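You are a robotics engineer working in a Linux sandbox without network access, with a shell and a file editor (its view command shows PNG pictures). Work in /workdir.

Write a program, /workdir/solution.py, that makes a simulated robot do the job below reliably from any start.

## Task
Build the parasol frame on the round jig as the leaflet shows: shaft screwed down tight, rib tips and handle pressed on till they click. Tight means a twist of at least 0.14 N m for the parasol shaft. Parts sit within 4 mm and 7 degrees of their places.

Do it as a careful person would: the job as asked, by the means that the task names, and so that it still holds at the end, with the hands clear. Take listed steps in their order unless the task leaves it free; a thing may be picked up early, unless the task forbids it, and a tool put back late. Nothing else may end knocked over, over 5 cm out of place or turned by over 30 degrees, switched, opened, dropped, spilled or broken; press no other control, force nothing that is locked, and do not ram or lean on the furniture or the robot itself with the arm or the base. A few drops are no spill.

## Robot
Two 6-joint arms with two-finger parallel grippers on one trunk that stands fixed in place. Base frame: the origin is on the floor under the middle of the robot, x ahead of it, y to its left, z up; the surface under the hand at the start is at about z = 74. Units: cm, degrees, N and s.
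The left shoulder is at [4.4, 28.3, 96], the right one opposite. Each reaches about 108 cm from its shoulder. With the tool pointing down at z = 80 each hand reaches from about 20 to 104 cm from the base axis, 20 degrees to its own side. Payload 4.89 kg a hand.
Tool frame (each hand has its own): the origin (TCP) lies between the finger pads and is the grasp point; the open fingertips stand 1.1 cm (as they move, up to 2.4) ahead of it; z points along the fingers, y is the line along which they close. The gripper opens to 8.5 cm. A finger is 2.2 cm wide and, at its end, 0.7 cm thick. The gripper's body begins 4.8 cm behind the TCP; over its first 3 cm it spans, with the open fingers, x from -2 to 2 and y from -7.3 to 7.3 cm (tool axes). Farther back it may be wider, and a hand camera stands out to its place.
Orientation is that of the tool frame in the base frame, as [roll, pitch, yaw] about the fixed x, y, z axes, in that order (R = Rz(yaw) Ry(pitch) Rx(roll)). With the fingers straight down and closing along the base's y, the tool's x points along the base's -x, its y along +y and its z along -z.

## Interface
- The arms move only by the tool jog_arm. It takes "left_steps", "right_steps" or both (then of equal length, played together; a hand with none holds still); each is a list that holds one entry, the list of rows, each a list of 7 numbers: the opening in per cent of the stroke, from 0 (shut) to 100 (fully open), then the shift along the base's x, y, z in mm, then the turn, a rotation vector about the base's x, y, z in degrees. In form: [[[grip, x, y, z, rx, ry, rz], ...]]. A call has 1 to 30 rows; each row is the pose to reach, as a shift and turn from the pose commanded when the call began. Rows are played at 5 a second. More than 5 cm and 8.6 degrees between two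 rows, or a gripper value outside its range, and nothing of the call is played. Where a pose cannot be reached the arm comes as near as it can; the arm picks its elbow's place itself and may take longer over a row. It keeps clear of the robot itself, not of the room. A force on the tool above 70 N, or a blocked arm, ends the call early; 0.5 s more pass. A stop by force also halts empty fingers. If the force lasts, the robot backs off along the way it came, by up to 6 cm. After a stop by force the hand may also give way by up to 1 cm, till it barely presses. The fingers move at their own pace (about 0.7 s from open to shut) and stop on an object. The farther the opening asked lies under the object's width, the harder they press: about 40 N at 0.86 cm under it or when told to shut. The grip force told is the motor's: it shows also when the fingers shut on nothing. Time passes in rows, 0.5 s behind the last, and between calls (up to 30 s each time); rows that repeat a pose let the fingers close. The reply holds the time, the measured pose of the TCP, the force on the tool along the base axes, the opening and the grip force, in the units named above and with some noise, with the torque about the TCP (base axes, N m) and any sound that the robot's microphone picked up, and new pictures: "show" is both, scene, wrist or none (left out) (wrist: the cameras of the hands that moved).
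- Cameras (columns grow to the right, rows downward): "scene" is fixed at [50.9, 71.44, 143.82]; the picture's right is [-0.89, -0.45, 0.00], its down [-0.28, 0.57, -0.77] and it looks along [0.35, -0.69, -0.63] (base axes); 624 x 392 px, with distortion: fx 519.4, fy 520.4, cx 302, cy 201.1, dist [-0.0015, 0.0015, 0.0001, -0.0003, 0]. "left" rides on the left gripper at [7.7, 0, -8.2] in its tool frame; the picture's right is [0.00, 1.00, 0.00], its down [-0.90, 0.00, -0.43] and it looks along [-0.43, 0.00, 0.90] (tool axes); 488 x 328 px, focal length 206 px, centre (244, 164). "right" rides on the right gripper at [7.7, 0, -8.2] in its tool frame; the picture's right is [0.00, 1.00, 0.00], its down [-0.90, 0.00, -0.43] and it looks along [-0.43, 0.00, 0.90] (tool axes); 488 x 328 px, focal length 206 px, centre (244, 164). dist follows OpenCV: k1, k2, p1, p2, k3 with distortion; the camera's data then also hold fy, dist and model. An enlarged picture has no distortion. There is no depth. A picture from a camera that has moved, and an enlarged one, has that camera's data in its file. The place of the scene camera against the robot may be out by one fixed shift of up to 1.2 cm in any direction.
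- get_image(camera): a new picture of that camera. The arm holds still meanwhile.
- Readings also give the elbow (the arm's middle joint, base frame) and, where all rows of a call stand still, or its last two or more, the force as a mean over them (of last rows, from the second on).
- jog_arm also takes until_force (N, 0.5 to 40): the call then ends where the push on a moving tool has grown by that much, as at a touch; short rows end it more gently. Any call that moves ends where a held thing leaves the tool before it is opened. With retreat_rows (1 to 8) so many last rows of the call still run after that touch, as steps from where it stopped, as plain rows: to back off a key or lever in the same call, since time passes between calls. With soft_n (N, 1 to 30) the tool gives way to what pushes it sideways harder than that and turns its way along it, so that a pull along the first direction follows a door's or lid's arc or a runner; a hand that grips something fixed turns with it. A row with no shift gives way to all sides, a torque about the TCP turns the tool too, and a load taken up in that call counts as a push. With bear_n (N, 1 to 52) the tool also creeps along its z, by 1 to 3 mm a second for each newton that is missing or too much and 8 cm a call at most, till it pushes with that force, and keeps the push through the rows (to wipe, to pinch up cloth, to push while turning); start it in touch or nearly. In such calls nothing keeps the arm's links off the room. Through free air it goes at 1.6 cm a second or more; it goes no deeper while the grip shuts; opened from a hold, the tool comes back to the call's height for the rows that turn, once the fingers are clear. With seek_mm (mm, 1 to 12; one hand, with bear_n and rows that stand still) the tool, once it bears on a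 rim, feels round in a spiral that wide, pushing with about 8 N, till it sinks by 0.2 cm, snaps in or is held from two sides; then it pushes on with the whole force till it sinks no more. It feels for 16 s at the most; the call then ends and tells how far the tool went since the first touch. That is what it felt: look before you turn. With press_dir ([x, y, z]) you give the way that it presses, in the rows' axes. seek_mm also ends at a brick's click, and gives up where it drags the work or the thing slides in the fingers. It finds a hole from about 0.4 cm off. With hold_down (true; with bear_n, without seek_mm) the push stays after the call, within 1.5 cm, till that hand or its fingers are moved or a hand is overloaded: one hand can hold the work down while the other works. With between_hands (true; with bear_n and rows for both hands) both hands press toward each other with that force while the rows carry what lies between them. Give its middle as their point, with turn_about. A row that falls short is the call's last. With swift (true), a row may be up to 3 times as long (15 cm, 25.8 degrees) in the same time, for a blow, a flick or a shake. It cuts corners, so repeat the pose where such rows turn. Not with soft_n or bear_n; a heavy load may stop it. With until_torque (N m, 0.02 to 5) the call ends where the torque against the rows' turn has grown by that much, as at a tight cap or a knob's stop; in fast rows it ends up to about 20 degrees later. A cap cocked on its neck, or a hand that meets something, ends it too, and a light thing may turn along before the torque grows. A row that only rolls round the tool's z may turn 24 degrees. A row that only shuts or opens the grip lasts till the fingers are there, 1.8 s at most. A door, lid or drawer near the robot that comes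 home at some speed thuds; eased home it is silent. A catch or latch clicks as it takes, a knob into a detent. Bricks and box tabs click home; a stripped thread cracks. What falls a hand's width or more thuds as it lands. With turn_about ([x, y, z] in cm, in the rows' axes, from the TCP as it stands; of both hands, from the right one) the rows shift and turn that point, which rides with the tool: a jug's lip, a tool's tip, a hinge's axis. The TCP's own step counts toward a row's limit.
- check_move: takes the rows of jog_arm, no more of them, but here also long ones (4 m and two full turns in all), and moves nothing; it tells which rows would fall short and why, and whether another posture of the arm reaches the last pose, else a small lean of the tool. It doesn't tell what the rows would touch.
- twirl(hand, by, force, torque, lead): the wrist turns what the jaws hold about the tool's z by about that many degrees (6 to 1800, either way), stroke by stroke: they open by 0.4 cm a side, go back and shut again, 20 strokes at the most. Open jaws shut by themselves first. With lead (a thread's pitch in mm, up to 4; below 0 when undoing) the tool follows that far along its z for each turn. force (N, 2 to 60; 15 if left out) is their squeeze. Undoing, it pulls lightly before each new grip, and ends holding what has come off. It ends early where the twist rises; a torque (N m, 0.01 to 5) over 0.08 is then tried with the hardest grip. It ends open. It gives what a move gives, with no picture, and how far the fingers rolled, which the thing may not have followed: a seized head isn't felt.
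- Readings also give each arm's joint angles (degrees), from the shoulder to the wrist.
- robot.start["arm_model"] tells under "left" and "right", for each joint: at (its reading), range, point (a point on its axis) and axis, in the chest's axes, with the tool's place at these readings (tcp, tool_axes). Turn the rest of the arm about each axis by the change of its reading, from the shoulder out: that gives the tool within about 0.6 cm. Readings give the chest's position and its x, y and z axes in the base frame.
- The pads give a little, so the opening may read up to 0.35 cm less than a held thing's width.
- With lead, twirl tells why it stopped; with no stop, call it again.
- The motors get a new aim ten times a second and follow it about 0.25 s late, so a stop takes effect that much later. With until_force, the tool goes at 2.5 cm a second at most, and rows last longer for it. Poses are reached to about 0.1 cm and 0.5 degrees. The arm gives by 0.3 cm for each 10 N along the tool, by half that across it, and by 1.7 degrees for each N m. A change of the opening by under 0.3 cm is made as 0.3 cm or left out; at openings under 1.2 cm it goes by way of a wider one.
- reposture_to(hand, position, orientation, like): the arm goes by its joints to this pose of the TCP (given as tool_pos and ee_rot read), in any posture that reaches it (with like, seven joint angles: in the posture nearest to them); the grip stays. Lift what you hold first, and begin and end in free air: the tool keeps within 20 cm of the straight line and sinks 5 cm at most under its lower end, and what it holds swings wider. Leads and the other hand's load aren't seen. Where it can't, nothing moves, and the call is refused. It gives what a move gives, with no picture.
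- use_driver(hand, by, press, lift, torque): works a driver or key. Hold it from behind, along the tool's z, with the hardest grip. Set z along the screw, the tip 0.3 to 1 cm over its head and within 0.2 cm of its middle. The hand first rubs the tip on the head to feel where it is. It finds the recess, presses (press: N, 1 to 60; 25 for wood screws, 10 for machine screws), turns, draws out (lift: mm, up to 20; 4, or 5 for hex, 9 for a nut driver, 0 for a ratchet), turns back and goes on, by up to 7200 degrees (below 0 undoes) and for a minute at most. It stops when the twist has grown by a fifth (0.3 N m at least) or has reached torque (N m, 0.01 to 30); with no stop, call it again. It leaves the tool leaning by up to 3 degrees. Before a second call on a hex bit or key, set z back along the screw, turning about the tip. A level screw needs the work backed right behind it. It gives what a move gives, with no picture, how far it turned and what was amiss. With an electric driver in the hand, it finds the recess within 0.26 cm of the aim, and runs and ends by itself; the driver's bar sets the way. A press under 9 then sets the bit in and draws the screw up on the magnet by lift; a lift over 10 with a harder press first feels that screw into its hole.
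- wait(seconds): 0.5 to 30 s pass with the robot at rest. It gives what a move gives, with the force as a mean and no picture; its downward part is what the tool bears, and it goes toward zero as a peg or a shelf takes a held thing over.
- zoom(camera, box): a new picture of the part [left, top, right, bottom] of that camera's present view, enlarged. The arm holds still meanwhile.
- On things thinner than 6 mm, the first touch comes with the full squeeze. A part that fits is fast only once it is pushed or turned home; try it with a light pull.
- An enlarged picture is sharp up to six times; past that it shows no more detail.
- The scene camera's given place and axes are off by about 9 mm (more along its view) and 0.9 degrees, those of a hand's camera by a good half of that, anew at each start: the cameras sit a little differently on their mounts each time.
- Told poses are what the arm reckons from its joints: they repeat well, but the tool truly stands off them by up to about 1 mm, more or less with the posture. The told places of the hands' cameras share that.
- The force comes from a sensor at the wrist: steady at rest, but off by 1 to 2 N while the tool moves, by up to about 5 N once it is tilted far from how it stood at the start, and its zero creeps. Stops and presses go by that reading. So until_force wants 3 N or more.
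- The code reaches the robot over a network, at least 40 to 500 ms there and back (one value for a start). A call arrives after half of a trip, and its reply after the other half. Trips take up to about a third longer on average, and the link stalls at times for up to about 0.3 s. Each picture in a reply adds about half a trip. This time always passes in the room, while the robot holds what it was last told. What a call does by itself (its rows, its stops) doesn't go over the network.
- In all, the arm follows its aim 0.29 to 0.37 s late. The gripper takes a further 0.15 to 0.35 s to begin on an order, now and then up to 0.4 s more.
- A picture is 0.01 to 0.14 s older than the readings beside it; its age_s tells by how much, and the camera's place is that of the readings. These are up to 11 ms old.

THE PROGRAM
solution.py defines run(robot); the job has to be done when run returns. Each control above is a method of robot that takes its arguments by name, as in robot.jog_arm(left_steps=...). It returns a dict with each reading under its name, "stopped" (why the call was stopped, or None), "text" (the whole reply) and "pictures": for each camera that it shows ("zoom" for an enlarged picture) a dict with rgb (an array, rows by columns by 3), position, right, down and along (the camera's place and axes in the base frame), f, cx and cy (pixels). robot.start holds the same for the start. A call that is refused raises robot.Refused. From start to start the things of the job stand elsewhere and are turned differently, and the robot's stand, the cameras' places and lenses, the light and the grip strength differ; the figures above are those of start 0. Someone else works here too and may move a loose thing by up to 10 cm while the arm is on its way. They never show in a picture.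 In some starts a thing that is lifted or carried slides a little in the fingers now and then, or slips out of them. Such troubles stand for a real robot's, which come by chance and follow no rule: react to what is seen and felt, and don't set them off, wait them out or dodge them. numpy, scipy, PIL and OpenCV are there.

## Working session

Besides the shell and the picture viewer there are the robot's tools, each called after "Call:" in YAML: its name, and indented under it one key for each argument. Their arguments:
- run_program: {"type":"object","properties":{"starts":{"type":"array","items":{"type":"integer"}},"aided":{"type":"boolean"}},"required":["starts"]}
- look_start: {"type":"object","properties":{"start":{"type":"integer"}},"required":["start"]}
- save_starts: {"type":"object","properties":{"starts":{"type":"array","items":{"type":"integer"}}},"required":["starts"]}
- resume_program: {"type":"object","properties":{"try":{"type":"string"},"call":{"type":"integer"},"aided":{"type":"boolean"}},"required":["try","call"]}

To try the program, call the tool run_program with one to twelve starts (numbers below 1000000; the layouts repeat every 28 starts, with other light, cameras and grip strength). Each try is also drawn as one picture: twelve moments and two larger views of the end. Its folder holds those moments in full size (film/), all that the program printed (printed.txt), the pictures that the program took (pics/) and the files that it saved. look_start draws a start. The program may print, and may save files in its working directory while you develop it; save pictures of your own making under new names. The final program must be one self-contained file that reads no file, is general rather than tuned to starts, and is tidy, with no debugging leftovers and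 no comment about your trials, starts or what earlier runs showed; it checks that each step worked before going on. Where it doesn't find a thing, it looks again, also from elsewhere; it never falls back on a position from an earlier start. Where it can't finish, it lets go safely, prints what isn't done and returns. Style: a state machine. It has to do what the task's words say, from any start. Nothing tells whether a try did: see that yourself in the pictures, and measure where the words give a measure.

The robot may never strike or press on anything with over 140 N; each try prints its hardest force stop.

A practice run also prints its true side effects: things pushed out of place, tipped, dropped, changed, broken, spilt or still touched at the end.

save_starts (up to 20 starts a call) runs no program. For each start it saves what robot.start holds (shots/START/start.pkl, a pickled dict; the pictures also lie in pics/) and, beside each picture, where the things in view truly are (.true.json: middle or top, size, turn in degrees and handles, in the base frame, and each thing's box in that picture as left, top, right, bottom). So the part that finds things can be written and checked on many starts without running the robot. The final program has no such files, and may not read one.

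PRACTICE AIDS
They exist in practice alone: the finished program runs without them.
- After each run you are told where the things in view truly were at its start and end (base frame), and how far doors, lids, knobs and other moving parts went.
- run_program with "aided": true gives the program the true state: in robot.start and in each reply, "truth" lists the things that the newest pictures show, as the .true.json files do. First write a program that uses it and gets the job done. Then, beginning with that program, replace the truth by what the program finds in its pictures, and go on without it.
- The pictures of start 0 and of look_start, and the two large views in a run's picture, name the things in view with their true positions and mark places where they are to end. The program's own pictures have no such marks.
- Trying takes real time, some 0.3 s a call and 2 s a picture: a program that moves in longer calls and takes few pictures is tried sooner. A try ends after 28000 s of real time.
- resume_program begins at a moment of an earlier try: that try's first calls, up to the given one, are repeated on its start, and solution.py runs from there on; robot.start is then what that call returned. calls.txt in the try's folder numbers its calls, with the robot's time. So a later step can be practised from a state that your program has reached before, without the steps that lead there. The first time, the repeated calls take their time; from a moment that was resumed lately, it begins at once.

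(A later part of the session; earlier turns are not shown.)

Call:
run_program:
  starts: [74,112,113,114,115,116,117,118,119,120,121,122]

```text
start 74: the program ran to its end; ended at 2227 s after 845 calls; force stops 0; side effects: none; picture: runs/027_start74/film.png
truly, at the start (base frame, cm): red crown middle [84.2, -51.0, 76.8], turned 115.0 degrees; parasol rib middle [96.2, 31.3, 78.2], turned -33.0 degrees; parasol rib middle [94.6, 28.7, 78.2], turned -33.0 degrees; parasol rib middle [92.9, 26.1, 78.2], turned -33.0 degrees; parasol rib middle [91.2, 23.4, 78.2], turned -33.0 degrees; parasol rib middle [89.5, 20.8, 78.2], turned -33.0 degrees; parasol rib middle [87.9, 18.2, 78.2], turned -33.0 degrees; keeper disc middle [72.2, -17.4, 74.4], turned 63.0 degrees; red runner middle [87.7, -13.5, 75.6], turned -163.0 degrees; red rib tip middle [72.7, -26.5, 75.2], turned -61.0 degrees; red rib tip middle [74.2, -29.2, 75.2], turned -61.0 degrees; red rib tip middle [75.7, -31.9, 75.2], turned -61.0 degrees; red rib tip middle [77.2, -34.6, 75.2], turned -61.0 degrees; red rib tip middle [78.8, -37.3, 75.2], turned -61.0 degrees; red rib tip middle [80.3, -40.0, 75.2], turned -61.0 degrees; parasol shaft middle [90.5, -36.5, 81.9], turned -104.0 degrees
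truly, at the end (base frame, cm): red crown middle [87.2, 1.0, 78.4], turned -90.0 degrees; parasol rib middle [95.8, 5.9, 80.7], turned 30.0 degrees; parasol rib middle [87.2, -8.8, 80.7], turned -90.0 degrees; parasol rib middle [78.8, 5.9, 80.7], turned 150.0 degrees; parasol rib middle [95.7, -3.9, 80.7], turned -30.0 degrees; parasol rib middle [78.8, -3.9, 80.7], turned -150.0 degrees; parasol rib middle [87.2, 10.8, 80.7], turned 91.0 degrees; keeper disc middle [87.2, 1.0, 79.5], turned 92.0 degrees; red runner middle [87.3, 1.0, 85.5], turned -141.0 degrees; red rib tip middle [87.0, 19.6, 82.8], turned 1.0 degrees; red rib tip middle [71.2, 10.3, 82.7], turned 54.0 degrees; red rib tip middle [103.3, 10.3, 82.8], turned -80.0 degrees; red rib tip middle [103.3, -8.3, 82.8], turned -100.0 degrees; red rib tip middle [87.2, -17.5, 82.8], turned -174.0 degrees; red rib tip middle [71.2, -8.3, 82.7], turned 120.0 degrees; parasol shaft middle [87.2, 1.0, 87.4], turned -59.0 degrees
The parasol frame is built.
t 2227.0 calls 845 cpu 133 MB 273

start 112: the program ran to its end; ended at 2298 s after 899 calls; force stops 0; side effects: none; picture: runs/027_start112/film.png
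truly, at the start (base frame, cm): red crown middle [67.4, -12.4, 76.8], turned -132.0 degrees; parasol rib middle [82.2, 34.0, 78.2], turned -19.0 degrees; parasol rib middle [81.2, 31.0, 78.2], turned -19.0 degrees; parasol rib middle [80.2, 28.1, 78.2], turned -19.0 degrees; parasol rib middle [79.2, 25.2, 78.2], turned -19.0 degrees; parasol rib middle [78.2, 22.2, 78.2], turned -19.0 degrees; parasol rib middle [77.2, 19.3, 78.2], turned -19.0 degrees; keeper disc middle [97.6, -43.8, 74.4], turned -157.0 degrees; red runner middle [94.3, -7.9, 75.6], turned 33.0 degrees; red rib tip middle [67.8, -24.3, 75.2], turned -87.0 degrees; red rib tip middle [67.9, -27.4, 75.2], turned -87.0 degrees; red rib tip middle [68.1, -30.5, 75.2], turned -87.0 degrees; red rib tip middle [68.3, -33.6, 75.2], turned -87.0 degrees; red rib tip middle [68.4, -36.7, 75.2], turned -87.0 degrees; red rib tip middle [68.6, -39.8, 75.2], turned -87.0 degrees; parasol shaft middle [75.8, -25.2, 81.9], turned -91.0 degrees
truly, at the end (base frame, cm): red crown middle [82.2, 1.0, 78.4], turned -90.0 degrees; parasol rib middle [73.7, 5.8, 80.7], turned 150.0 degrees; parasol rib middle [82.2, 10.8, 80.7], turned 91.0 degrees; parasol rib middle [73.8, -3.9, 80.7], turned -150.0 degrees; parasol rib middle [90.8, -3.9, 80.7], turned -30.0 degrees; parasol rib middle [90.7, 5.9, 80.7], turned 30.0 degrees; parasol rib middle [82.2, -8.8, 80.7], turned -90.0 degrees; keeper disc middle [82.2, 0.9, 79.5], turned -55.0 degrees; red runner middle [82.3, 1.0, 85.5], turned 11.0 degrees; red rib tip middle [82.2, 19.5, 82.8], turned -5.0 degrees; red rib tip middle [98.2, 10.4, 82.8], turned -65.0 degrees; red rib tip middle [98.4, -8.2, 82.8], turned -114.0 degrees; red rib tip middle [82.2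, -17.6, 82.8], turned -180.0 degrees; red rib tip middle [66.2, -8.3, 82.7], turned 121.0 degrees; red rib tip middle [66.1, 10.2, 82.7], turned 60.0 degrees; parasol shaft middle [82.2, 1.0, 87.4], turned 15.0 degrees
The parasol frame is built.
t 2297.8 calls 899 cpu 145 MB 273

start 113: the program ran to its end; ended at 2377 s after 866 calls; force stops 0; side effects: none; picture: runs/027_start113/film.png
truly, at the start (base frame, cm): red crown middle [77.2, -28.9, 76.8], turned 161.0 degrees; parasol rib middle [86.8, 40.6, 78.2], turned 0.0 degrees; parasol rib middle [86.8, 37.5, 78.2], turned 0.0 degrees; parasol rib middle [86.8, 34.4, 78.2], turned 0.0 degrees; parasol rib middle [86.8, 31.3, 78.2], turned 0.0 degrees; parasol rib middle [86.8, 28.2, 78.2], turned 0.0 degrees; parasol rib middle [86.8, 25.1, 78.2], turned 0.0 degrees; keeper disc middle [66.3, -52.6, 74.4], turned -8.0 degrees; red runner middle [84.2, -18.7, 75.6], turned 24.0 degrees; red rib tip middle [68.2, -30.5, 75.2], turned -98.0 degrees; red rib tip middle [67.8, -33.6, 75.2], turned -98.0 degrees; red rib tip middle [67.4, -36.6, 75.2], turned -98.0 degrees; red rib tip middle [66.9, -39.7, 75.2], turned -98.0 degrees; red rib tip middle [66.5, -42.8, 75.2], turned -98.0 degrees; red rib tip middle [66.0, -45.8, 75.2], turned -98.0 degrees; parasol shaft middle [93.2, -41.5, 81.9], turned -78.0 degrees
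truly, at the end (base frame, cm): red crown middle [82.2, -4.0, 78.4], turned -30.0 degrees; parasol rib middle [73.7, 0.9, 80.7], turned 150.0 degrees; parasol rib middle [82.2, -13.8, 80.7], turned -90.0 degrees; parasol rib middle [73.8, -8.9, 80.7], turned -150.0 degrees; parasol rib middle [90.7, 0.9, 80.7], turned 30.0 degrees; parasol rib middle [90.7, -8.9, 80.7], turned -30.0 degrees; parasol rib middle [82.2, 5.8, 80.7], turned 91.0 degrees; keeper disc middle [82.3, -4.0, 79.5], turned -5.0 degrees; red runner middle [82.2, -4.0, 85.5], turned -87.0 degrees; red rib tip middle [98.2, 5.4, 82.8], turned -67.0 degrees; red rib tip middle [82.1, -22.5, 82.8], turned 180.0 degrees; red rib tip middle [98.3, -13.2, 82.8], turned -114.0 degrees; red rib tip middle [82.2, 14.5, 82.8], turned -5.0 degrees; red rib tip middle [66.2, -13.3, 82.7], turned 120.0 degrees; red rib tip middle [66.1, 5.2, 82.7], turned 61.0 degrees; parasol shaft middle [82.2, -4.0, 87.4], turned 49.0 degrees
PICK: the crown is not where it was seen
The parasol frame is built.
t 2377.4 calls 866 cpu 184 MB 327

start 114: the program ran to its end; ended at 2637 s after 981 calls; force stops 0; side effects: none; picture: runs/027_start114/film.png
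truly, at the start (base frame, cm): red crown middle [71.6, -26.0, 76.8], turned 68.0 degrees; parasol rib middle [79.3, 31.9, 78.2], turned 23.0 degrees; parasol rib middle [80.5, 29.1, 78.2], turned 23.0 degrees; parasol rib middle [81.7, 26.2, 78.2], turned 23.0 degrees; parasol rib middle [82.9, 23.4, 78.2], turned 23.0 degrees; parasol rib middle [84.2, 20.5, 78.2], turned 23.0 degrees; parasol rib middle [85.4, 17.7, 78.2], turned 23.0 degrees; keeper disc middle [90.2, -28.2, 74.4], turned 21.0 degrees; red runner middle [86.2, -55.5, 75.6], turned -154.0 degrees; red rib tip middle [72.8, -37.6, 75.2], turned -74.0 degrees; red rib tip middle [73.6, -40.5, 75.2], turned -74.0 degrees; red rib tip middle [74.5, -43.5, 75.2], turned -74.0 degrees; red rib tip middle [75.4, -46.5, 75.2], turned -74.0 degrees; red rib tip middle [76.2, -49.5, 75.2], turned -74.0 degrees; red rib tip middle [77.1, -52.4, 75.2], turned -74.0 degrees; parasol shaft middle [96.6, -46.4, 81.9], turned -109.0 degrees
truly, at the end (base frame, cm): red crown middle [82.2, -9.0, 78.4], turned 150.0 degrees; parasol rib middle [90.8, -13.9, 80.7], turned -30.0 degrees; parasol rib middle [73.8, -4.1, 80.7], turned 150.0 degrees; parasol rib middle [73.7, -13.9, 80.7], turned -150.0 degrees; parasol rib middle [82.2, 0.8, 80.7], turned 90.0 degrees; parasol rib middle [82.2, -18.8, 80.7], turned -90.0 degrees; parasol rib middle [90.7, -4.1, 80.7], turned 30.0 degrees; keeper disc middle [82.2, -9.0, 79.5], turned 20.0 degrees; red runner middle [82.3, -9.0, 85.5], turned 3.0 degrees; red rib tip middle [98.2, 0.4, 82.8], turned -71.0 degrees; red rib tip middle [82.1, 9.5, 82.8], turned 1.0 degrees; red rib tip middle [82.3, -27.6, 82.8], turned -179.0 degrees; red rib tip middle [66.1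, -18.2, 82.7], turned 120.0 degrees; red rib tip middle [98.4, -18.2, 82.8], turned -113.0 degrees; red rib tip middle [66.2, 0.2, 82.7], turned 60.0 degrees; parasol shaft middle [82.2, -9.0, 87.4], turned -142.0 degrees
PICK: the crown is not where it was seen
The parasol frame is built.
t 2636.8 calls 981 cpu 202 MB 397

start 115: the program ran to its end; ended at 2554 s after 970 calls; force stops 0; side effects: none; picture: runs/027_start115/film.png
truly, at the start (base frame, cm): red crown middle [95.3, -43.9, 76.8], turned 74.0 degrees; parasol rib middle [83.5, 43.5, 78.2], turned 1.0 degrees; parasol rib middle [83.6, 40.4, 78.2], turned 1.0 degrees; parasol rib middle [83.6, 37.3, 78.2], turned 1.0 degrees; parasol rib middle [83.7, 34.2, 78.2], turned 1.0 degrees; parasol rib middle [83.8, 31.1, 78.2], turned 1.0 degrees; parasol rib middle [83.8, 28.0, 78.2], turned 1.0 degrees; keeper disc middle [77.3, -21.7, 74.4], turned -76.0 degrees; red runner middle [89.9, -13.8, 75.6], turned 58.0 degrees; red rib tip middle [69.1, -25.2, 75.2], turned -92.0 degrees; red rib tip middle [69.0, -28.3, 75.2], turned -92.0 degrees; red rib tip middle [68.8, -31.4, 75.2], turned -92.0 degrees; red rib tip middle [68.7, -34.5, 75.2], turned -92.0 degrees; red rib tip middle [68.6, -37.6, 75.2], turned -92.0 degrees; red rib tip middle [68.5, -40.7, 75.2], turned -92.0 degrees; parasol shaft middle [82.4, -39.7, 81.9], turned -69.0 degrees
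truly, at the end (base frame, cm): red crown middle [82.2, 1.0, 78.4], turned 150.0 degrees; parasol rib middle [90.7, -3.9, 80.7], turned -30.0 degrees; parasol rib middle [82.2, -8.8, 80.7], turned -90.0 degrees; parasol rib middle [82.2, 10.8, 80.7], turned 90.0 degrees; parasol rib middle [90.7, 6.0, 80.7], turned 30.0 degrees; parasol rib middle [73.7, 5.9, 80.7], turned 150.0 degrees; parasol rib middle [73.8, -3.9, 80.7], turned -150.0 degrees; keeper disc middle [82.2, 1.0, 79.5], turned -120.0 degrees; red runner middle [82.3, 1.0, 85.5], turned 66.0 degrees; red rib tip middle [82.2, -17.5, 82.8], turned -180.0 degrees; red rib tip middle [98.3, -8.3, 82.8], turned -114.0 degrees; red rib tip middle [98.2, 10.4, 82.8], turned -65.0 degrees; red rib tip middle [82.2, 19.5, 82.8], turned -5.0 degrees; red rib tip middle [66.1, 10.1, 82.7], turned 60.0 degrees; red rib tip middle [66.2, -8.3, 82.7], turned 120.0 degrees; parasol shaft middle [82.2, 1.0, 87.4], turned -26.0 degrees
PICK: the crown is not where it was seen
The parasol frame is built.
t 2554.2 calls 970 cpu 197 MB 327

start 116: the program ran to its end; ended at 2557 s after 931 calls; force stops 0; side effects: none; picture: runs/027_start116/film.png
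truly, at the start (base frame, cm): red crown middle [77.0, -16.3, 76.8], turned -26.0 degrees; parasol rib middle [93.2, 30.0, 78.2], turned -29.0 degrees; parasol rib middle [91.7, 27.2, 78.2], turned -29.0 degrees; parasol rib middle [90.3, 24.5, 78.2], turned -29.0 degrees; parasol rib middle [88.8, 21.8, 78.2], turned -29.0 degrees; parasol rib middle [87.3, 19.1, 78.2], turned -29.0 degrees; parasol rib middle [85.8, 16.3, 78.2], turned -29.0 degrees; keeper disc middle [96.1, -53.1, 74.4], turned -15.0 degrees; red runner middle [74.1, -51.9, 75.6], turned 167.0 degrees; red rib tip middle [81.4, -26.6, 75.2], turned -82.0 degrees; red rib tip middle [81.8, -29.6, 75.2], turned -82.0 degrees; red rib tip middle [82.3, -32.7, 75.2], turned -82.0 degrees; red rib tip middle [82.7, -35.8, 75.2], turned -82.0 degrees; red rib tip middle [83.2, -38.8, 75.2], turned -82.0 degrees; red rib tip middle [83.6, -41.9, 75.2], turned -82.0 degrees; parasol shaft middle [101.4, -40.5, 81.9], turned -93.0 degrees
truly, at the end (base frame, cm): red crown middle [92.2, -4.0, 78.4], turned 30.0 degrees; parasol rib middle [83.7, -8.9, 80.7], turned -150.0 degrees; parasol rib middle [92.2, -13.8, 80.7], turned -90.0 degrees; parasol rib middle [92.2, 5.8, 80.7], turned 90.0 degrees; parasol rib middle [100.7, 0.8, 80.7], turned 30.0 degrees; parasol rib middle [83.7, 0.9, 80.7], turned 150.0 degrees; parasol rib middle [100.7, -8.9, 80.7], turned -30.0 degrees; keeper disc middle [92.1, -4.0, 79.5], turned 36.0 degrees; red runner middle [92.2, -4.0, 85.5], turned -111.0 degrees; red rib tip middle [108.3, 5.2, 82.7], turned -79.0 degrees; red rib tip middle [92.3, -22.5, 82.8], turned -159.0 degrees; red rib tip middle [76.1, -13.3, 82.8], turned 126.0 degrees; red rib tip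 middle [76.1, 5.3, 82.8], turned 61.0 degrees; red rib tip middle [92.3, 14.6, 82.8], turned -7.0 degrees; red rib tip middle [108.3, -13.2, 82.7], turned -100.0 degrees; parasol shaft middle [92.2, -4.0, 87.4], turned -149.0 degrees
The parasol frame is built.
t 2556.8 calls 931 cpu 153 MB 273

start 117: the program ran to its end; ended at 2432 s after 896 calls; force stops 0; side effects: none; picture: runs/027_start117/film.png
truly, at the start (base frame, cm): red crown middle [72.1, -56.0, 76.8], turned -95.0 degrees; parasol rib middle [71.5, 26.3, 78.2], turned 9.0 degrees; parasol rib middle [72.0, 23.2, 78.2], turned 9.0 degrees; parasol rib middle [72.5, 20.2, 78.2], turned 9.0 degrees; parasol rib middle [73.1, 17.1, 78.2], turned 9.0 degrees; parasol rib middle [73.6, 14.1, 78.2], turned 9.0 degrees; parasol rib middle [74.1, 11.0, 78.2], turned 9.0 degrees; keeper disc middle [85.3, -30.5, 74.4], turned -158.0 degrees; red runner middle [91.7, -22.6, 75.6], turned -44.0 degrees; red rib tip middle [70.3, -31.0, 75.2], turned -87.0 degrees; red rib tip middle [70.5, -34.1, 75.2], turned -87.0 degrees; red rib tip middle [70.6, -37.2, 75.2], turned -87.0 degrees; red rib tip middle [70.8, -40.3, 75.2], turned -87.0 degrees; red rib tip middle [70.9, -43.4, 75.2], turned -87.0 degrees; red rib tip middle [71.1, -46.5, 75.2], turned -87.0 degrees; parasol shaft middle [86.1, -51.3, 81.9], turned -62.0 degrees
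truly, at the end (base frame, cm): red crown middle [82.2, -9.0, 78.4], turned 30.0 degrees; parasol rib middle [73.7, -13.8, 80.7], turned -150.0 degrees; parasol rib middle [90.7, -13.9, 80.7], turned -30.0 degrees; parasol rib middle [90.7, -4.1, 80.7], turned 30.0 degrees; parasol rib middle [82.2, 0.8, 80.7], turned 90.0 degrees; parasol rib middle [73.8, -4.1, 80.7], turned 151.0 degrees; parasol rib middle [82.2, -18.8, 80.7], turned -90.0 degrees; keeper disc middle [82.2, -9.1, 79.5], turned -131.0 degrees; red runner middle [82.3, -9.0, 85.5], turned 9.0 degrees; red rib tip middle [98.3, 0.3, 82.8], turned -48.0 degrees; red rib tip middle [82.2, -27.5, 82.8], turned 180.0 degrees; red rib tip middle [66.1, -18.2, 82.7], turned 120.0 degrees; red rib tip middle [82.2, 9.6, 82.8], turned 0.0 degrees; red rib tip middle [66.1, 0.2, 82.7], turned 61.0 degrees; red rib tip middle [98.3, -18.2, 82.8], turned -114.0 degrees; parasol shaft middle [82.2, -9.0, 87.4], turned -24.0 degrees
The parasol frame is built.
t 2432.4 calls 896 cpu 167 MB 271

start 118: the program ran to its end; ended at 3054 s after 1106 calls; force stops 0; side effects: none; picture: runs/027_start118/film.png
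truly, at the start (base frame, cm): red crown middle [92.9, -26.0, 76.8], turned -13.0 degrees; parasol rib middle [74.5, 29.9, 78.2], turned 16.0 degrees; parasol rib middle [75.4, 26.9, 78.2], turned 16.0 degrees; parasol rib middle [76.2, 23.9, 78.2], turned 16.0 degrees; parasol rib middle [77.1, 20.9, 78.2], turned 16.0 degrees; parasol rib middle [77.9, 18.0, 78.2], turned 16.0 degrees; parasol rib middle [78.8, 15.0, 78.2], turned 16.0 degrees; keeper disc middle [94.9, -53.0, 74.4], turned 68.0 degrees; red runner middle [81.8, -26.5, 75.6], turned -66.0 degrees; red rib tip middle [70.8, -36.7, 75.2], turned -81.0 degrees; red rib tip middle [71.3, -39.7, 75.2], turned -81.0 degrees; red rib tip middle [71.8, -42.8, 75.2], turned -81.0 degrees; red rib tip middle [72.3, -45.9, 75.2], turned -81.0 degrees; red rib tip middle [72.8, -48.9, 75.2], turned -81.0 degrees; red rib tip middle [73.2, -52.0, 75.2], turned -81.0 degrees; parasol shaft middle [101.8, -43.9, 81.9], turned -67.0 degrees
truly, at the end (base frame, cm): red crown middle [82.2, -9.0, 78.4], turned 30.0 degrees; parasol rib middle [82.2, 0.8, 80.7], turned 90.0 degrees; parasol rib middle [73.7, -13.9, 80.7], turned -150.0 degrees; parasol rib middle [73.8, -4.1, 80.7], turned 150.0 degrees; parasol rib middle [90.7, -4.0, 80.7], turned 30.0 degrees; parasol rib middle [90.7, -13.9, 80.7], turned -30.0 degrees; parasol rib middle [82.2, -18.8, 80.7], turned -90.0 degrees; keeper disc middle [82.2, -8.9, 79.5], turned -101.0 degrees; red runner middle [82.3, -9.0, 85.5], turned 15.0 degrees; red rib tip middle [66.2, 0.2, 82.7], turned 60.0 degrees; red rib tip middle [82.2, -27.5, 82.8], turned -180.0 degrees; red rib tip middle [98.2, 0.4, 82.8], turned 30.0 degrees; red rib tip middle [98.3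, -18.3, 82.8], turned -114.0 degrees; red rib tip middle [82.2, 9.6, 82.8], turned 0.0 degrees; red rib tip middle [66.2, -18.2, 82.7], turned 120.0 degrees; parasol shaft middle [82.2, -9.0, 87.4], turned 51.0 degrees
PICK: the crown is not where it was seen
PICK: the rib has left the fingers
HOVER: the left arm stopped on its way: stopped in row 2 (left hand): the held thing left the tool; the commanded pose is now the measured one
INSERT: the rib does not go in
INSERT: the right arm stopped on its way: stopped in row 4 (right hand): the held thing left the tool; the commanded pose is now the measured one
PICK: the rib tip has left the fingers
The parasol frame is built.
t 3053.9 calls 1106 cpu 237 MB 327

start 119: the program ran to its end; ended at 2357 s after 887 calls; force stops 0; side effects: none; picture: runs/027_start119/film.png
truly, at the start (base frame, cm): red crown middle [94.5, -41.6, 76.8], turned -54.0 degrees; parasol rib middle [84.1, 36.9, 78.2], turned 16.0 degrees; parasol rib middle [85.0, 33.9, 78.2], turned 16.0 degrees; parasol rib middle [85.8, 31.0, 78.2], turned 16.0 degrees; parasol rib middle [86.7, 28.0, 78.2], turned 16.0 degrees; parasol rib middle [87.5, 25.0, 78.2], turned 16.0 degrees; parasol rib middle [88.4, 22.0, 78.2], turned 16.0 degrees; keeper disc middle [75.7, -14.8, 74.4], turned 126.0 degrees; red runner middle [70.6, 2.4, 75.6], turned 41.0 degrees; red rib tip middle [72.2, -26.1, 75.2], turned -87.0 degrees; red rib tip middle [72.4, -29.2, 75.2], turned -87.0 degrees; red rib tip middle [72.6, -32.3, 75.2], turned -87.0 degrees; red rib tip middle [72.8, -35.4, 75.2], turned -87.0 degrees; red rib tip middle [72.9, -38.5, 75.2], turned -87.0 degrees; red rib tip middle [73.1, -41.6, 75.2], turned -87.0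 degrees; parasol shaft middle [101.5, -28.4, 81.9], turned -127.0 degrees
truly, at the end (base frame, cm): red crown middle [87.2, 1.0, 78.4], turned 30.0 degrees; parasol rib middle [87.2, 10.8, 80.7], turned 90.0 degrees; parasol rib middle [95.7, -3.9, 80.7], turned -30.0 degrees; parasol rib middle [87.2, -8.8, 80.7], turned -90.0 degrees; parasol rib middle [78.7, -3.9, 80.7], turned -150.0 degrees; parasol rib middle [95.7, 5.9, 80.7], turned 30.0 degrees; parasol rib middle [78.8, 5.9, 80.7], turned 150.0 degrees; keeper disc middle [87.2, 1.0, 79.5], turned 98.0 degrees; red runner middle [87.3, 1.0, 85.5], turned -99.0 degrees; red rib tip middle [103.3, 10.3, 82.8], turned -71.0 degrees; red rib tip middle [103.3, -8.3, 82.8], turned -99.0 degrees; red rib tip middle [87.1, 19.5, 82.7], turned -11.0 degrees; red rib tip middle [87.2, -17.6, 82.8], turned -173.0 degrees; red rib tip middle [71.2, 10.3, 82.7], turned 54.0 degrees; red rib tip middle [71.1, -8.2, 82.7], turned 120.0 degrees; parasol shaft middle [87.2, 1.0, 87.4], turned -89.0 degrees
PICK: the rib tip is not where it was seen
The parasol frame is built.
t 2356.8 calls 887 cpu 149 MB 310

start 120: the program ran to its end; ended at 2477 s after 924 calls; force stops 0; side effects: none; picture: runs/027_start120/film.png
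truly, at the start (base frame, cm): red crown middle [81.9, -21.5, 76.8], turned -141.0 degrees; parasol rib middle [88.0, 41.5, 78.2], turned -16.0 degrees; parasol rib middle [87.2, 38.5, 78.2], turned -16.0 degrees; parasol rib middle [86.3, 35.6, 78.2], turned -16.0 degrees; parasol rib middle [85.4, 32.6, 78.2], turned -16.0 degrees; parasol rib middle [84.6, 29.6, 78.2], turned -16.0 degrees; parasol rib middle [83.7, 26.6, 78.2], turned -16.0 degrees; keeper disc middle [76.7, -12.3, 74.4], turned -13.0 degrees; red runner middle [90.5, -36.6, 75.6], turned -123.0 degrees; red rib tip middle [73.0, -28.6, 75.2], turned -93.0 degrees; red rib tip middle [72.8, -31.7, 75.2], turned -93.0 degrees; red rib tip middle [72.7, -34.8, 75.2], turned -93.0 degrees; red rib tip middle [72.5, -37.9, 75.2], turned -93.0 degrees; red rib tip middle [72.4, -41.0, 75.2], turned -93.0 degrees; red rib tip middle [72.2, -44.1, 75.2], turned -93.0 degrees; parasol shaft middle [93.3, -26.5, 81.9], turned -83.0 degrees
truly, at the end (base frame, cm): red crown middle [87.2, 1.0, 78.4], turned 150.0 degrees; parasol rib middle [95.7, 5.9, 80.7], turned 30.0 degrees; parasol rib middle [78.8, 5.9, 80.7], turned 150.0 degrees; parasol rib middle [87.2, -8.8, 80.7], turned -90.0 degrees; parasol rib middle [87.2, 10.8, 80.7], turned 90.0 degrees; parasol rib middle [95.7, -3.9, 80.7], turned -30.0 degrees; parasol rib middle [78.8, -3.9, 80.7], turned -149.0 degrees; keeper disc middle [87.2, 1.0, 79.5], turned 65.0 degrees; red runner middle [87.3, 1.0, 85.5], turned -22.0 degrees; red rib tip middle [103.3, -8.3, 82.8], turned -101.0 degrees; red rib tip middle [103.3, 10.3, 82.8], turned -72.0 degrees; red rib tip middle [87.2, -17.5, 82.8], turned -174.0 degrees; red rib tip middle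 [87.2, 19.6, 82.8], turned 1.0 degrees; red rib tip middle [71.2, 10.2, 82.7], turned -173.0 degrees; red rib tip middle [71.2, -8.2, 82.7], turned 152.0 degrees; parasol shaft middle [87.2, 1.0, 87.4], turned -110.0 degrees
PRESS: the rib tip has not clicked
SET_DOWN: the right arm stopped on its way: stopped in row 24 (right hand): the held thing left the tool; the commanded pose is now the measured one
The parasol frame is built.
t 2477.2 calls 924 cpu 172 MB 309

start 121: the program ran to its end; ended at 2814 s after 1294 calls; force stops 0; side effects: none; picture: runs/027_start121/film.png
truly, at the start (base frame, cm): red crown middle [83.7, -45.5, 76.8], turned 4.0 degrees; parasol rib middle [97.4, 42.2, 78.2], turned -22.0 degrees; parasol rib middle [96.2, 39.4, 78.2], turned -22.0 degrees; parasol rib middle [95.1, 36.5, 78.2], turned -22.0 degrees; parasol rib middle [94.0, 33.6, 78.2], turned -22.0 degrees; parasol rib middle [92.8, 30.7, 78.2], turned -22.0 degrees; parasol rib middle [91.7, 27.8, 78.2], turned -22.0 degrees; keeper disc middle [94.7, -16.6, 74.4], turned -92.0 degrees; red runner middle [74.3, -11.9, 75.6], turned 90.0 degrees; red rib tip middle [76.1, -26.1, 75.2], turned -98.0 degrees; red rib tip middle [75.7, -29.2, 75.2], turned -98.0 degrees; red rib tip middle [75.3, -32.3, 75.2], turned -98.0 degrees; red rib tip middle [74.8, -35.3, 75.2], turned -98.0 degrees; red rib tip middle [74.4, -38.4, 75.2], turned -98.0 degrees; red rib tip middle [74.0, -41.5, 75.2], turned -98.0 degrees; parasol shaft middle [86.0, -32.1, 81.9], turned -97.0 degrees
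truly, at the end (base frame, cm): red crown middle [87.2, 1.0, 78.4], turned 90.0 degrees; parasol rib middle [87.2, -8.8, 80.7], turned -90.0 degrees; parasol rib middle [95.7, 5.9, 80.7], turned 30.0 degrees; parasol rib middle [87.2, 10.8, 80.7], turned 90.0 degrees; parasol rib middle [78.7, 5.8, 80.7], turned 150.0 degrees; parasol rib middle [78.8, -3.9, 80.7], turned -150.0 degrees; parasol rib middle [95.8, -3.9, 80.7], turned -30.0 degrees; keeper disc middle [87.2, 1.0, 79.5], turned -60.0 degrees; red runner middle [87.2, 1.0, 85.5], turned 9.0 degrees; red rib tip middle [87.3, -17.6, 82.8], turned -174.0 degrees; red rib tip middle [87.1, 19.5, 82.8], turned 1.0 degrees; red rib tip middle [103.4, -8.2, 82.8], turned -100.0 degrees; red rib tip middle [103.2, 10.4, 82.8], turned -71.0 degrees; red rib tip middle [71.2, 10.2, 82.7], turned 59.0 degrees; red rib tip middle [71.2, -8.3, 82.7], turned 120.0 degrees; parasol shaft middle [87.2, 1.0, 87.4], turned 32.0 degrees
SCREW: the shaft took a twist of only 0.02 N m
The parasol frame is built.
t 2813.7 calls 1294 cpu 158 MB 273

start 122: the program ran to its end; ended at 2490 s after 986 calls; force stops 0; side effects: none; picture: runs/027_start122/film.png
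truly, at the start (base frame, cm): red crown middle [71.7, -57.8, 76.8], turned 110.0 degrees; parasol rib middle [81.7, 33.5, 78.2], turned 24.0 degrees; parasol rib middle [83.0, 30.7, 78.2], turned 24.0 degrees; parasol rib middle [84.2, 27.9, 78.2], turned 24.0 degrees; parasol rib middle [85.5, 25.0, 78.2], turned 24.0 degrees; parasol rib middle [86.7, 22.2, 78.2], turned 24.0 degrees; parasol rib middle [88.0, 19.4, 78.2], turned 24.0 degrees; keeper disc middle [74.6, -47.9, 74.4], turned -108.0 degrees; red runner middle [101.9, -48.6, 75.6], turned 91.0 degrees; red rib tip middle [85.5, -40.4, 75.2], turned -91.0 degrees; red rib tip middle [85.5, -43.5, 75.2], turned -91.0 degrees; red rib tip middle [85.4, -46.6, 75.2], turned -91.0 degrees; red rib tip middle [85.3, -49.7, 75.2], turned -91.0 degrees; red rib tip middle [85.3, -52.8, 75.2], turned -91.0 degrees; red rib tip middle [85.2, -55.9, 75.2], turned -91.0 degrees; parasol shaft middle [106.4, -35.5, 81.9], turned -60.0 degrees
truly, at the end (base frame, cm): red crown middle [87.2, -9.0, 78.4], turned 150.0 degrees; parasol rib middle [87.2, 0.8, 80.7], turned 91.0 degrees; parasol rib middle [78.8, -13.9, 80.7], turned -150.0 degrees; parasol rib middle [78.7, -4.2, 80.7], turned 150.0 degrees; parasol rib middle [95.8, -13.9, 80.7], turned -30.0 degrees; parasol rib middle [87.2, -18.8, 80.7], turned -90.0 degrees; parasol rib middle [95.7, -4.1, 80.7], turned 30.0 degrees; keeper disc middle [87.2, -9.0, 79.5], turned -160.0 degrees; red runner middle [87.2, -9.1, 85.5], turned -170.0 degrees; red rib tip middle [103.2, 0.4, 82.8], turned -80.0 degrees; red rib tip middle [87.1, 9.5, 82.8], turned -5.0 degrees; red rib tip middle [103.3, -18.3, 82.8], turned -107.0 degrees; red rib tip middle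 [87.3, -27.6, 82.8], turned -180.0 degrees; red rib tip middle [71.1, 0.1, 82.7], turned 60.0 degrees; red rib tip middle [71.2, -18.3, 82.7], turned 120.0 degrees; parasol shaft middle [87.2, -9.0, 87.4], turned -13.0 degrees
PICK: the crown is not where it was seen
PICK: the keeper disc is not where it was seen
The parasol frame is built.
t 2490.2 calls 986 cpu 210 MB 332
```

```bash
cd /workdir && ls && ls runs | tail -20 && wc -l src/*.py && ls bak
```

```text
__pycache__
bak
dev
pics
runs
shots
solution.py
src
start0
tmp
tools
025_start45
025_start46
025_start47
025_start48
025_start49
025_start50
025_start51
026_start51
027_start112
027_start113
027_start114
027_start115
027_start116
027_start117
027_start118
027_start119
027_start120
027_start121
027_start122
027_start74
   212 src/a_geometry.py
    98 src/b_robot_model.py
    49 src/c_colours.py
   174 src/d_parts.py
   204 src/e_vision.py
   198 src/f_finding.py
   348 src/g_motion.py
    87 src/h_survey.py
   234 src/i_planning.py
   367 src/j_handling.py
   368 src/k_job.py
  2339 total
src_01
src_02
src_03
src_04
src_05
src_06
src_07
src_08
src_09
src_10
```

```bash
cd /workdir && cat src/j_handling.py
```

```text
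# ---------------------------------------------------------------- handling parts

HOVER_HEIGHT = 4.0
THREAD_LEAD = 0.11
SEATED_TWIST = 0.08
NEEDED_TWIST = 0.14
AIMED_TWIST = 0.28
FRAME_LIFT = 2.6
LEAFLET_SHIFT = 2.8
NUDGE = 3.0


@dataclass(eq=False)
class Seat:
    """Where a part belongs: at `offset` in the frame of the part in the `base` seat.

    It meets the base `entry` before it is home, and a light push brings it to within `short` of home.
    A part that clicks is then pushed with `push` at the most. One that catches feels round as far as `seek`;
    it is tried again at places that lie `spacing` apart, and turned either way in steps of `swivel`.
    """
    kind: Kind
    base: object = None
    offset: np.ndarray = None
    entry: float = 0.0
    short: float = 0.0
    push: float = 0.0
    seek: float = 0.0
    spacing: tuple = (0.08, 0.08, 0)
    swivel: float = 0.0
    part: Thing = None

    @property
    def pose(self):
        return self.base.part.pose @ self.offset

    @property
    def axis(self):
        return self.pose[:3, 2]

    @property
    def place(self):
        return Place(self.pose, (self.entry + 0.7) * self.axis, self)

    def trial(self, attempt, round_number):
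        """The pose to aim for at an attempt; each round of attempts goes farther aside."""
        aside = spiral(attempt and attempt + 6 * (round_number % 3), self.spacing)
        return self.pose @ frame(aside) @ turn(Z, self.swivel * ((attempt + 1) // 2) * (-1) ** attempt)

    def height(self, pose):
        return (origin(pose) - origin(self.pose)) @ self.axis

    def guides(self, pose):
        """Whether a part in this pose is in the seat, if only part of the way."""
        return norm(origin(inv(self.pose) @ pose)[:2]) < 0.7 and -0.35 < self.height(pose) < self.entry

    def takes(self, pose):
        """Whether a part in this pose is in as far as a light push should bring it."""
        return self.height(pose) < max(self.short + 0.35, min(self.entry / 3, 0.8))

    def holds(self, pose, clicked):
        """Whether a part in this pose is home."""
        allowed = 0.35 + self.short if not self.push else 0.35 if clicked else self.short / 2
        return self.guides(pose) and self.height(pose) < allowed and angle_between(pose[:3, 2], self.axis) < 7


def close_up(thing, centre, radius):
    """Some points of a thing, drawn in to within `radius` of a centre."""
    offsets = apply(thing.pose, thing.kind.points[::max(len(thing.kind.points) // 25, 1)]) - centre
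    return centre + unit(offsets) * np.minimum(norm(offsets, axis=1, keepdims=True), radius)


def spiral(count, spacing):
    """The count-th of evenly spread points round the origin of the x-y plane."""
    return origin(turn(Z, 137.5 * count) @ shift(np.sqrt(count))) * spacing


def reach_in(arm, target):
    if arm.line(target, step=0.45, until_force=2 * TOUCH):
        raise Trouble(f"the {arm.side} hand met something before it was in place")
    arm.settle(target)


def take(arm, part, grasp, target):
    """Grips a part with the tool at `target`. Close above a surface, the fingers go down to it first."""
    width = grasp.station.width
    pads = balls(moved(target, hand_solids(width)[:2]))
    gap = gaps(arm.cell.scenery(part), pads[:, :3] - 0.45 * Z, pads[:, 3]).min() + 0.45
    if gap < 0.42:
        reach_in(arm, shift(z=0.45 - gap) @ target)
        arm.line(shift(z=-0.4 - gap) @ target, step=0.07, until_force=TOUCH)
        growth = fingertip(width) - fingertip(width + PLAY)
        if growth > 0.05:
            arm.line(arm.pose @ shift(z=-growth))
    else:
        reach_in(arm, target)
    arm.grip(width - grasp.station.squeeze)
    if not (arm.gripping and -0.5 < arm.width - width < 0.25):
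        found = arm.width
        arm.grip(width + PLAY)
        raise Trouble(f"the fingers closed to {found:.2f} cm on the {part.kind.name}, which is {width} cm wide")
    offset, rotation = difference(inv(arm.pose) @ target, frame())
    arm.load, arm.station = part, grasp.station
    arm.hold = frame(offset * [1, 0, 1]) @ turn(Y, rotation[1]) @ inv(grasp.pose)


def check_hold(arm):
    if not arm.gripping:
        raise Trouble(f"the {arm.load.kind.name} has left the fingers")


def same_hold(hold, other):
    return within(inv(hold), inv(other), 1.2, 7)


def draw_out(arm, way):
    stopped = arm.line(frame(way) @ arm.pose, step=0.5, until_force=5 * TOUCH)
    check_hold(arm)
    if stopped:
        name = arm.load.kind.name
        let_go(arm)
        raise Trouble(f"the {name} does not come free")


def let_go(arm):
    """Opens the fingers and draws them back."""
    arm.load = arm.offer = None
    arm.grip(max(arm.width, arm.station.width) + PLAY)
    arm.line(arm.pose @ shift(z=-APPROACH), step=0.9)


def measure_hold(arm, views, marks=(), trust=0.04):
    """Finds how the part sits in the fingers and how the marks stand. A hold that has not changed gains by `trust`."""
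    part, pivot = arm.load, arm.pose @ shift(z=1.5)

    def fit(pose, slack=SLID, credit=0.0, others=()):
        guesses = [Guess(part.kind, pose, slack, pivot, arm.cell.scenery(part))]
        guesses += [Guess(mark.kind, mark.pose, mark.kind.wobble, mark.pose, arm.cell.scenery(mark)) for mark in others]
        refine(guesses, views, 0.5, drift=0.1)
        return guesses[0].rating + credit - angle_between(pose[:3, 2], part.pose[:3, 2]) / 2500, guesses

    fits = [fit(part.pose, HELD_FAST, trust, marks), fit(part.pose, SLID, 0, marks)]
    poses = [part.pose @ about(part.kind.middle, turn(X, angle)) @ lookalike
             for angle in (0, 180) for lookalike in (frame(), *part.kind.lookalikes)]
    if fits[1][1][0].support < 0.7:
        poses += [pivot @ shift(x, 0, z) @ turn(Y, pitch) @ inv(pivot) @ part.pose
                  for x, z in ((0, 0), (-0.9, 0), (0.9, 0), (0, 0.9)) for pitch in (-45, -32, -20, -10, 0, 10, 20, 32, 45)]
        poses += [part.pose @ shift(z=-sag) for sag in np.arange(0.8, part.kind.radius, 0.8)]
    fits.append(fit(max(map(fit, poses), key=itemgetter(0))[1][0].pose, SLID, -0.03, marks))
    held, *guesses = max(fits, key=itemgetter(0))[1]
    if held.support < 0.42:
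        raise Trouble(f"the {part.kind.name} is not seen in the fingers")
    arm.hold = inv(arm.pose) @ part.kind.spun_like(held.pose, part.pose)
    for mark, guess in zip(marks, guesses):
        if mark.kind is not JIG and guess.support > 0.4:
            mark.pose = guess.pose
    part.pose = arm.pose @ arm.hold


def inspect_hold(arm):
    """Looks at the held part with both hand cameras, to find how it sits in the fingers."""
    part = arm.load
    check_hold(arm)
    points = close_up(part, part.middle, 10)
    points = np.vstack([points, points - 2 * Z])
    own = arm.picture(points)
    avoid = [unit(part.middle - origin(own.pose)), arm.pose[:3, 0], arm.pose[:3, 2]]
    measure_hold(arm, [own, arm.other.watch(points, arm.cell.scenery(part) + arm.solids, avoid)])


def feel_in(arm, seat, target):
    """Leads the held part into its seat, for which the tool is at `target`; tells whether it went in."""
    for height in sorted({max(seat.entry - 1.5, 0), 0.8 * (seat.entry > 4), 0}, reverse=True):
        if arm.line(frame((height - 0.3) * seat.axis) @ target, step=0.12, until_force=TOUCH + 1):
            break
    if seat.seek and arm.gripping and not seat.takes(arm.load.pose):
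        arm.jog([arm.pose] * 3, bear_n=2 * TOUCH, seek_mm=10 * seat.seek, press_dir=(-seat.axis).tolist())
    check_hold(arm)
    return seat.takes(arm.load.pose)


def press_home(arm, seat):
    """Pushes the held part on, a little at a time, till it has clicked and bears on its seat."""
    start, rest = arm.pose, arm.force
    push = depth = 0.0
    while push < (3 * TOUCH if arm.cell.clicks else seat.push) and depth < seat.short + 0.9:
        if arm.line(frame(-(depth + 0.15) * seat.axis) @ start):
            break
        push, depth = (arm.force - rest) @ seat.axis, (origin(start) - origin(arm.pose)) @ seat.axis
    for _ in range(3):
        if (push := (arm.force - rest) @ seat.axis) > TOUCH:
            arm.line(frame(0.018 * push * seat.axis) @ arm.pose)


def back_off(arm):
    """Draws the hand a little away from whatever it is close to."""
    solids = arm.cell.obstacles(arm)
    if arm.room(arm.joints[None], solids)[0] > 0.6:
        return
    back = -arm.pose[:3, 2]
    ways = unit(np.vstack([back, back + Z, ESCAPES]))
    poses = frame(ways[:, None] * np.linspace(0.5, 3, 6)[:, None]) @ arm.pose
    rooms = np.array([arm.room(joints, solids) if np.isfinite(joints).all() else np.full(6, -np.inf)
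                      for joints in inverse(arm.sign, poses)])
    merits = rooms.mean(1) + 10 * np.minimum(rooms.min(1), 0) + 3 * (np.arange(len(ways)) < 3)
    arm.line(poses[np.argmax(merits), -1], step=0.45, until_force=3 * TOUCH)


def plan_shove(arm, thing, point, way, distance):
    """The cost and the first and last tool pose of the best stroke that slides a thing along a way.

    The fingertips start just before a point of the thing, with their lowest corner at its height.
    """
    tips = apply(ATTITUDES, corners((-1.1, 1.1), (-0.9, 0.9), [0]))
    offsets = tips[..., 2].min(1, keepdims=True) * Z + ((tips @ way).max(1, keepdims=True) + 0.7) * way
    tools = frame(point - offsets) @ ATTITUDES @ shift(z=-fingertip(0))
    poses = [tools @ shift(z=-APPROACH)] + [frame(share * (distance + 0.7) * way) @ tools for share in (0, 0.5, 1)]
    joints = inverse(arm.sign, np.array(poses))
    costs = strain(joints).max(0) + np.abs(lean(tools) - 30) / 20 + np.abs(tools[:, :3, 1] @ way) - tools[:, :3, 2] @ way
    order = np.argsort(costs)[:min(np.isfinite(costs).sum(), 600)]
    solids = arm.cell.scenery(thing) + arm.other.parked
    for postures, more in zip(joints, (thing.solids, thing.solids, [], [])):
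        if len(order):
            order = order[arm.clearance(postures[order], solids + more, 0) > 0.1]
    for i in order[:10]:
        lengths = np.arange(0, 2, 0.1)
        touching = arm.clearance(inverse(arm.sign, frame(np.outer(lengths, way)) @ tools[i]), thing.solids, 0) < 0
        last = frame((lengths[touching.argmax()] + distance) * way) @ tools[i]
        if touching.any() and strain(inverse(arm.sign, last)) < 6:
            return costs[i], tools[i], last
    return np.inf, None, None


def shove(cell, thing, strokes, distance, force):
    """Slides a thing with shut fingers, by the first of the strokes (point, way) that a hand can make, if any."""
    for point, way in strokes:
        plans = [(*plan_shove(arm, thing, point, way, distance), arm) for arm in cell.arms]
        cost, first, last, arm = min(plans, key=itemgetter(0))
        if np.isfinite(cost):
            arm.other.park()
            arm.opening = 0
            arm.travel(first @ shift(z=-APPROACH))
            reach_in(arm, first)
            arm.line(last, step=0.25, until_force=force)
            arm.line(first)
            arm.line(first @ shift(z=-APPROACH))
            thing.pose = frame(distance * way) @ thing.pose
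            return True
    return False


def push_back(cell, leaflet):
    """Slides the leaflet backward, with the fingertips low on its middle."""
    strokes = [(apply(leaflet.pose @ SHEET, [0, 0, height]), leaflet.pose[:3, 0]) for height in (2, 5.5)]
    return shove(cell, leaflet, strokes, LEAFLET_SHIFT, 4 * TOUCH)


def push_free(cell, part):
    """Slides a part a little toward where there is more room to take it."""
    body, solids, rated = carried(part.kind, part.pose), cell.scenery(part), []
    for way, (*centre, radius) in zip(ring(1, 0, 60), cell.random.choice(body[body[:, 3] > 0], 60)):
        path = body[:, :3] + 0.3 * Z + np.multiply.outer([0.5, 1], NUDGE * way)[:, None]
        blocked, goal = -gaps(solids, path, body[:, 3], cap=0).min(), part.middle + NUDGE * way
        room = gaps(solids, goal + np.outer([4, 8], Z), 0, cap=8).sum()
        point = np.append((centre - radius * way)[:2], max(part.bottom + 0.17, centre[2] - 0.5))
        if goal[0] > cell.table[0][0] + 4:
            rated.append((8 * blocked + 2 * way[0] - room + norm(centre - part.middle) / 4, point, way))
    return shove(cell, part, [stroke for _, *stroke in sorted(rated, key=itemgetter(0))], NUDGE, 1.5 * TOUCH)


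def begin_stroke(cell, shaft, station, least, span, lift=0.0):
    """Puts an open hand round a station of the shaft where it can turn it farthest clockwise, up to `span`.

    Returns the arm and the tool poses of that stroke.
    """
    angles, best = np.arange(360, -360, -6), (-np.inf, None, None)
    for arm, tilt in itertools.product(cell.arms, range(-70, 71, 10)):
        grasp = grasp_pose(station, tilt)
        body = balls(moved(grasp, hand_solids(station.width)[4:]))
        if gaps(SHAFT.solids, body[:, :3], body[:, 3]).min() < 0.7:
            continue
        tools = shaft.pose @ turn(Z, angles) @ grasp
        joints = inverse(arm.sign, np.stack([tools, tools @ shift(z=-APPROACH), shift(z=lift) @ tools]))
        costs = strain(joints).max(0)
        good = costs < 5
        if good.any():
            good[good] = arm.clearance(joints[:2, good], cell.scenery(shaft), station.width + 2 * PLAY).min(0) > 0.3
        good[1:] &= np.abs(np.diff(joints[0], axis=0)).max(1) < 14
        for first in np.flatnonzero(good):
            count = np.argmin(np.r_[good[first:first + span // 6 + 1], False])
            merit = 50 * count / span - costs[first:first + count].mean() - abs(tilt) / 60
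            if 6 * count > least and merit > best[0]:
                best = merit, arm, tools[first:first + count]
    if best[1] is None:
        raise Trouble("no hand has room to turn the shaft")
    _, arm, tools = best
    arm.other.park()
    arm.opening, arm.station = station.width + 2 * PLAY, station
    arm.travel(tools[0] @ shift(z=-APPROACH))
    reach_in(arm, tools[0])
    return arm, tools


def twist_felt(arm, shaft):
    """The torque on the tool about the shaft's axis in N m, as the mean of a few readings."""
    torques = []
    for _ in range(3):
        arm.cell.call("wait", seconds=0.5)
        torques.append(arm.reading("moment") + np.cross(origin(arm.pose) - origin(shaft.pose), arm.force) / 100)
    return np.mean(torques, 0) @ shaft.pose[:3, 2]


def ease_off(arm, shaft):
    """Opens the fingers round the shaft; returns the twist that this takes off it."""
    loaded = twist_felt(arm, shaft)
    arm.grip(arm.station.width + 2 * PLAY)
    return loaded - twist_felt(arm, shaft)


def run_down(cell, shaft):
    """Screws the shaft down by its rod, which slips in the fingers before the thread can come to harm."""
    arm, tools = begin_stroke(cell, shaft, SHAFT.stations[-1], 30, 200)
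    turns, firm_strokes = (len(tools) - 1) / 60, 0
    for _ in range(int(10 / turns)):
        arm.grip(0)
        arm.play(frame(np.outer(np.linspace(0, -THREAD_LEAD * turns, len(tools)), Z)) @ tools)
        firm_strokes += ease_off(arm, shaft) > SEATED_TWIST
        if firm_strokes == 2:
            return let_go(arm)
        arm.play(tools[::-1])
    raise Trouble("the shaft turns without seating")


def tighten(cell, shaft):
    """Turns the shaft on by its nut, in small steps; returns the twist that it took."""
    arm, tools = begin_stroke(cell, shaft, Station(shift(z=2.8), 2.0), 30, 60)
    tools = about(origin(shaft.pose), turn(shaft.pose[:3, 2], -np.arange(0, 6 * len(tools) - 5, 3))) @ tools[0]
    for _ in range(5):
        rest = twist_felt(arm, shaft)
        arm.grip(0)
        for step in range(1, len(tools)):
            arm.jog([tools[step]] * 3, tools[step - 1])
            if twist_felt(arm, shaft) - rest > AIMED_TWIST:
                break
        felt = ease_off(arm, shaft)
        if felt > (NEEDED_TWIST + AIMED_TWIST) / 2:
            break
        arm.play(tools[step::-1])
    let_go(arm)
    return felt


def turn_frame(cell, shaft, things):
    """Lifts the frame by its shaft and sets it back one fork farther clockwise; the poses of `things` turn along."""
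    arm, tools = begin_stroke(cell, shaft, Station(shift(z=9.2), 1.0), 60, 60, FRAME_LIFT)
    up = shift(z=FRAME_LIFT)
    arm.grip(0)
    arm.line(up @ tools[0], step=0.3)
    arm.play(up @ tools.repeat(2, axis=0))
    for thing in things:
        thing.pose = about(things[0].middle, turn(Z, -60)) @ thing.pose
    for attempt in range(15):
        target = frame(spiral(attempt, 0.08)) @ tools[-1]
        arm.settle(up @ target)
        arm.line(shift(z=-0.3) @ target, step=0.12, until_force=TOUCH + 2)
        if origin(arm.pose)[2] < origin(target)[2] + 0.7:
            return let_go(arm)
    raise Trouble("the frame does not go back into the jig")
```

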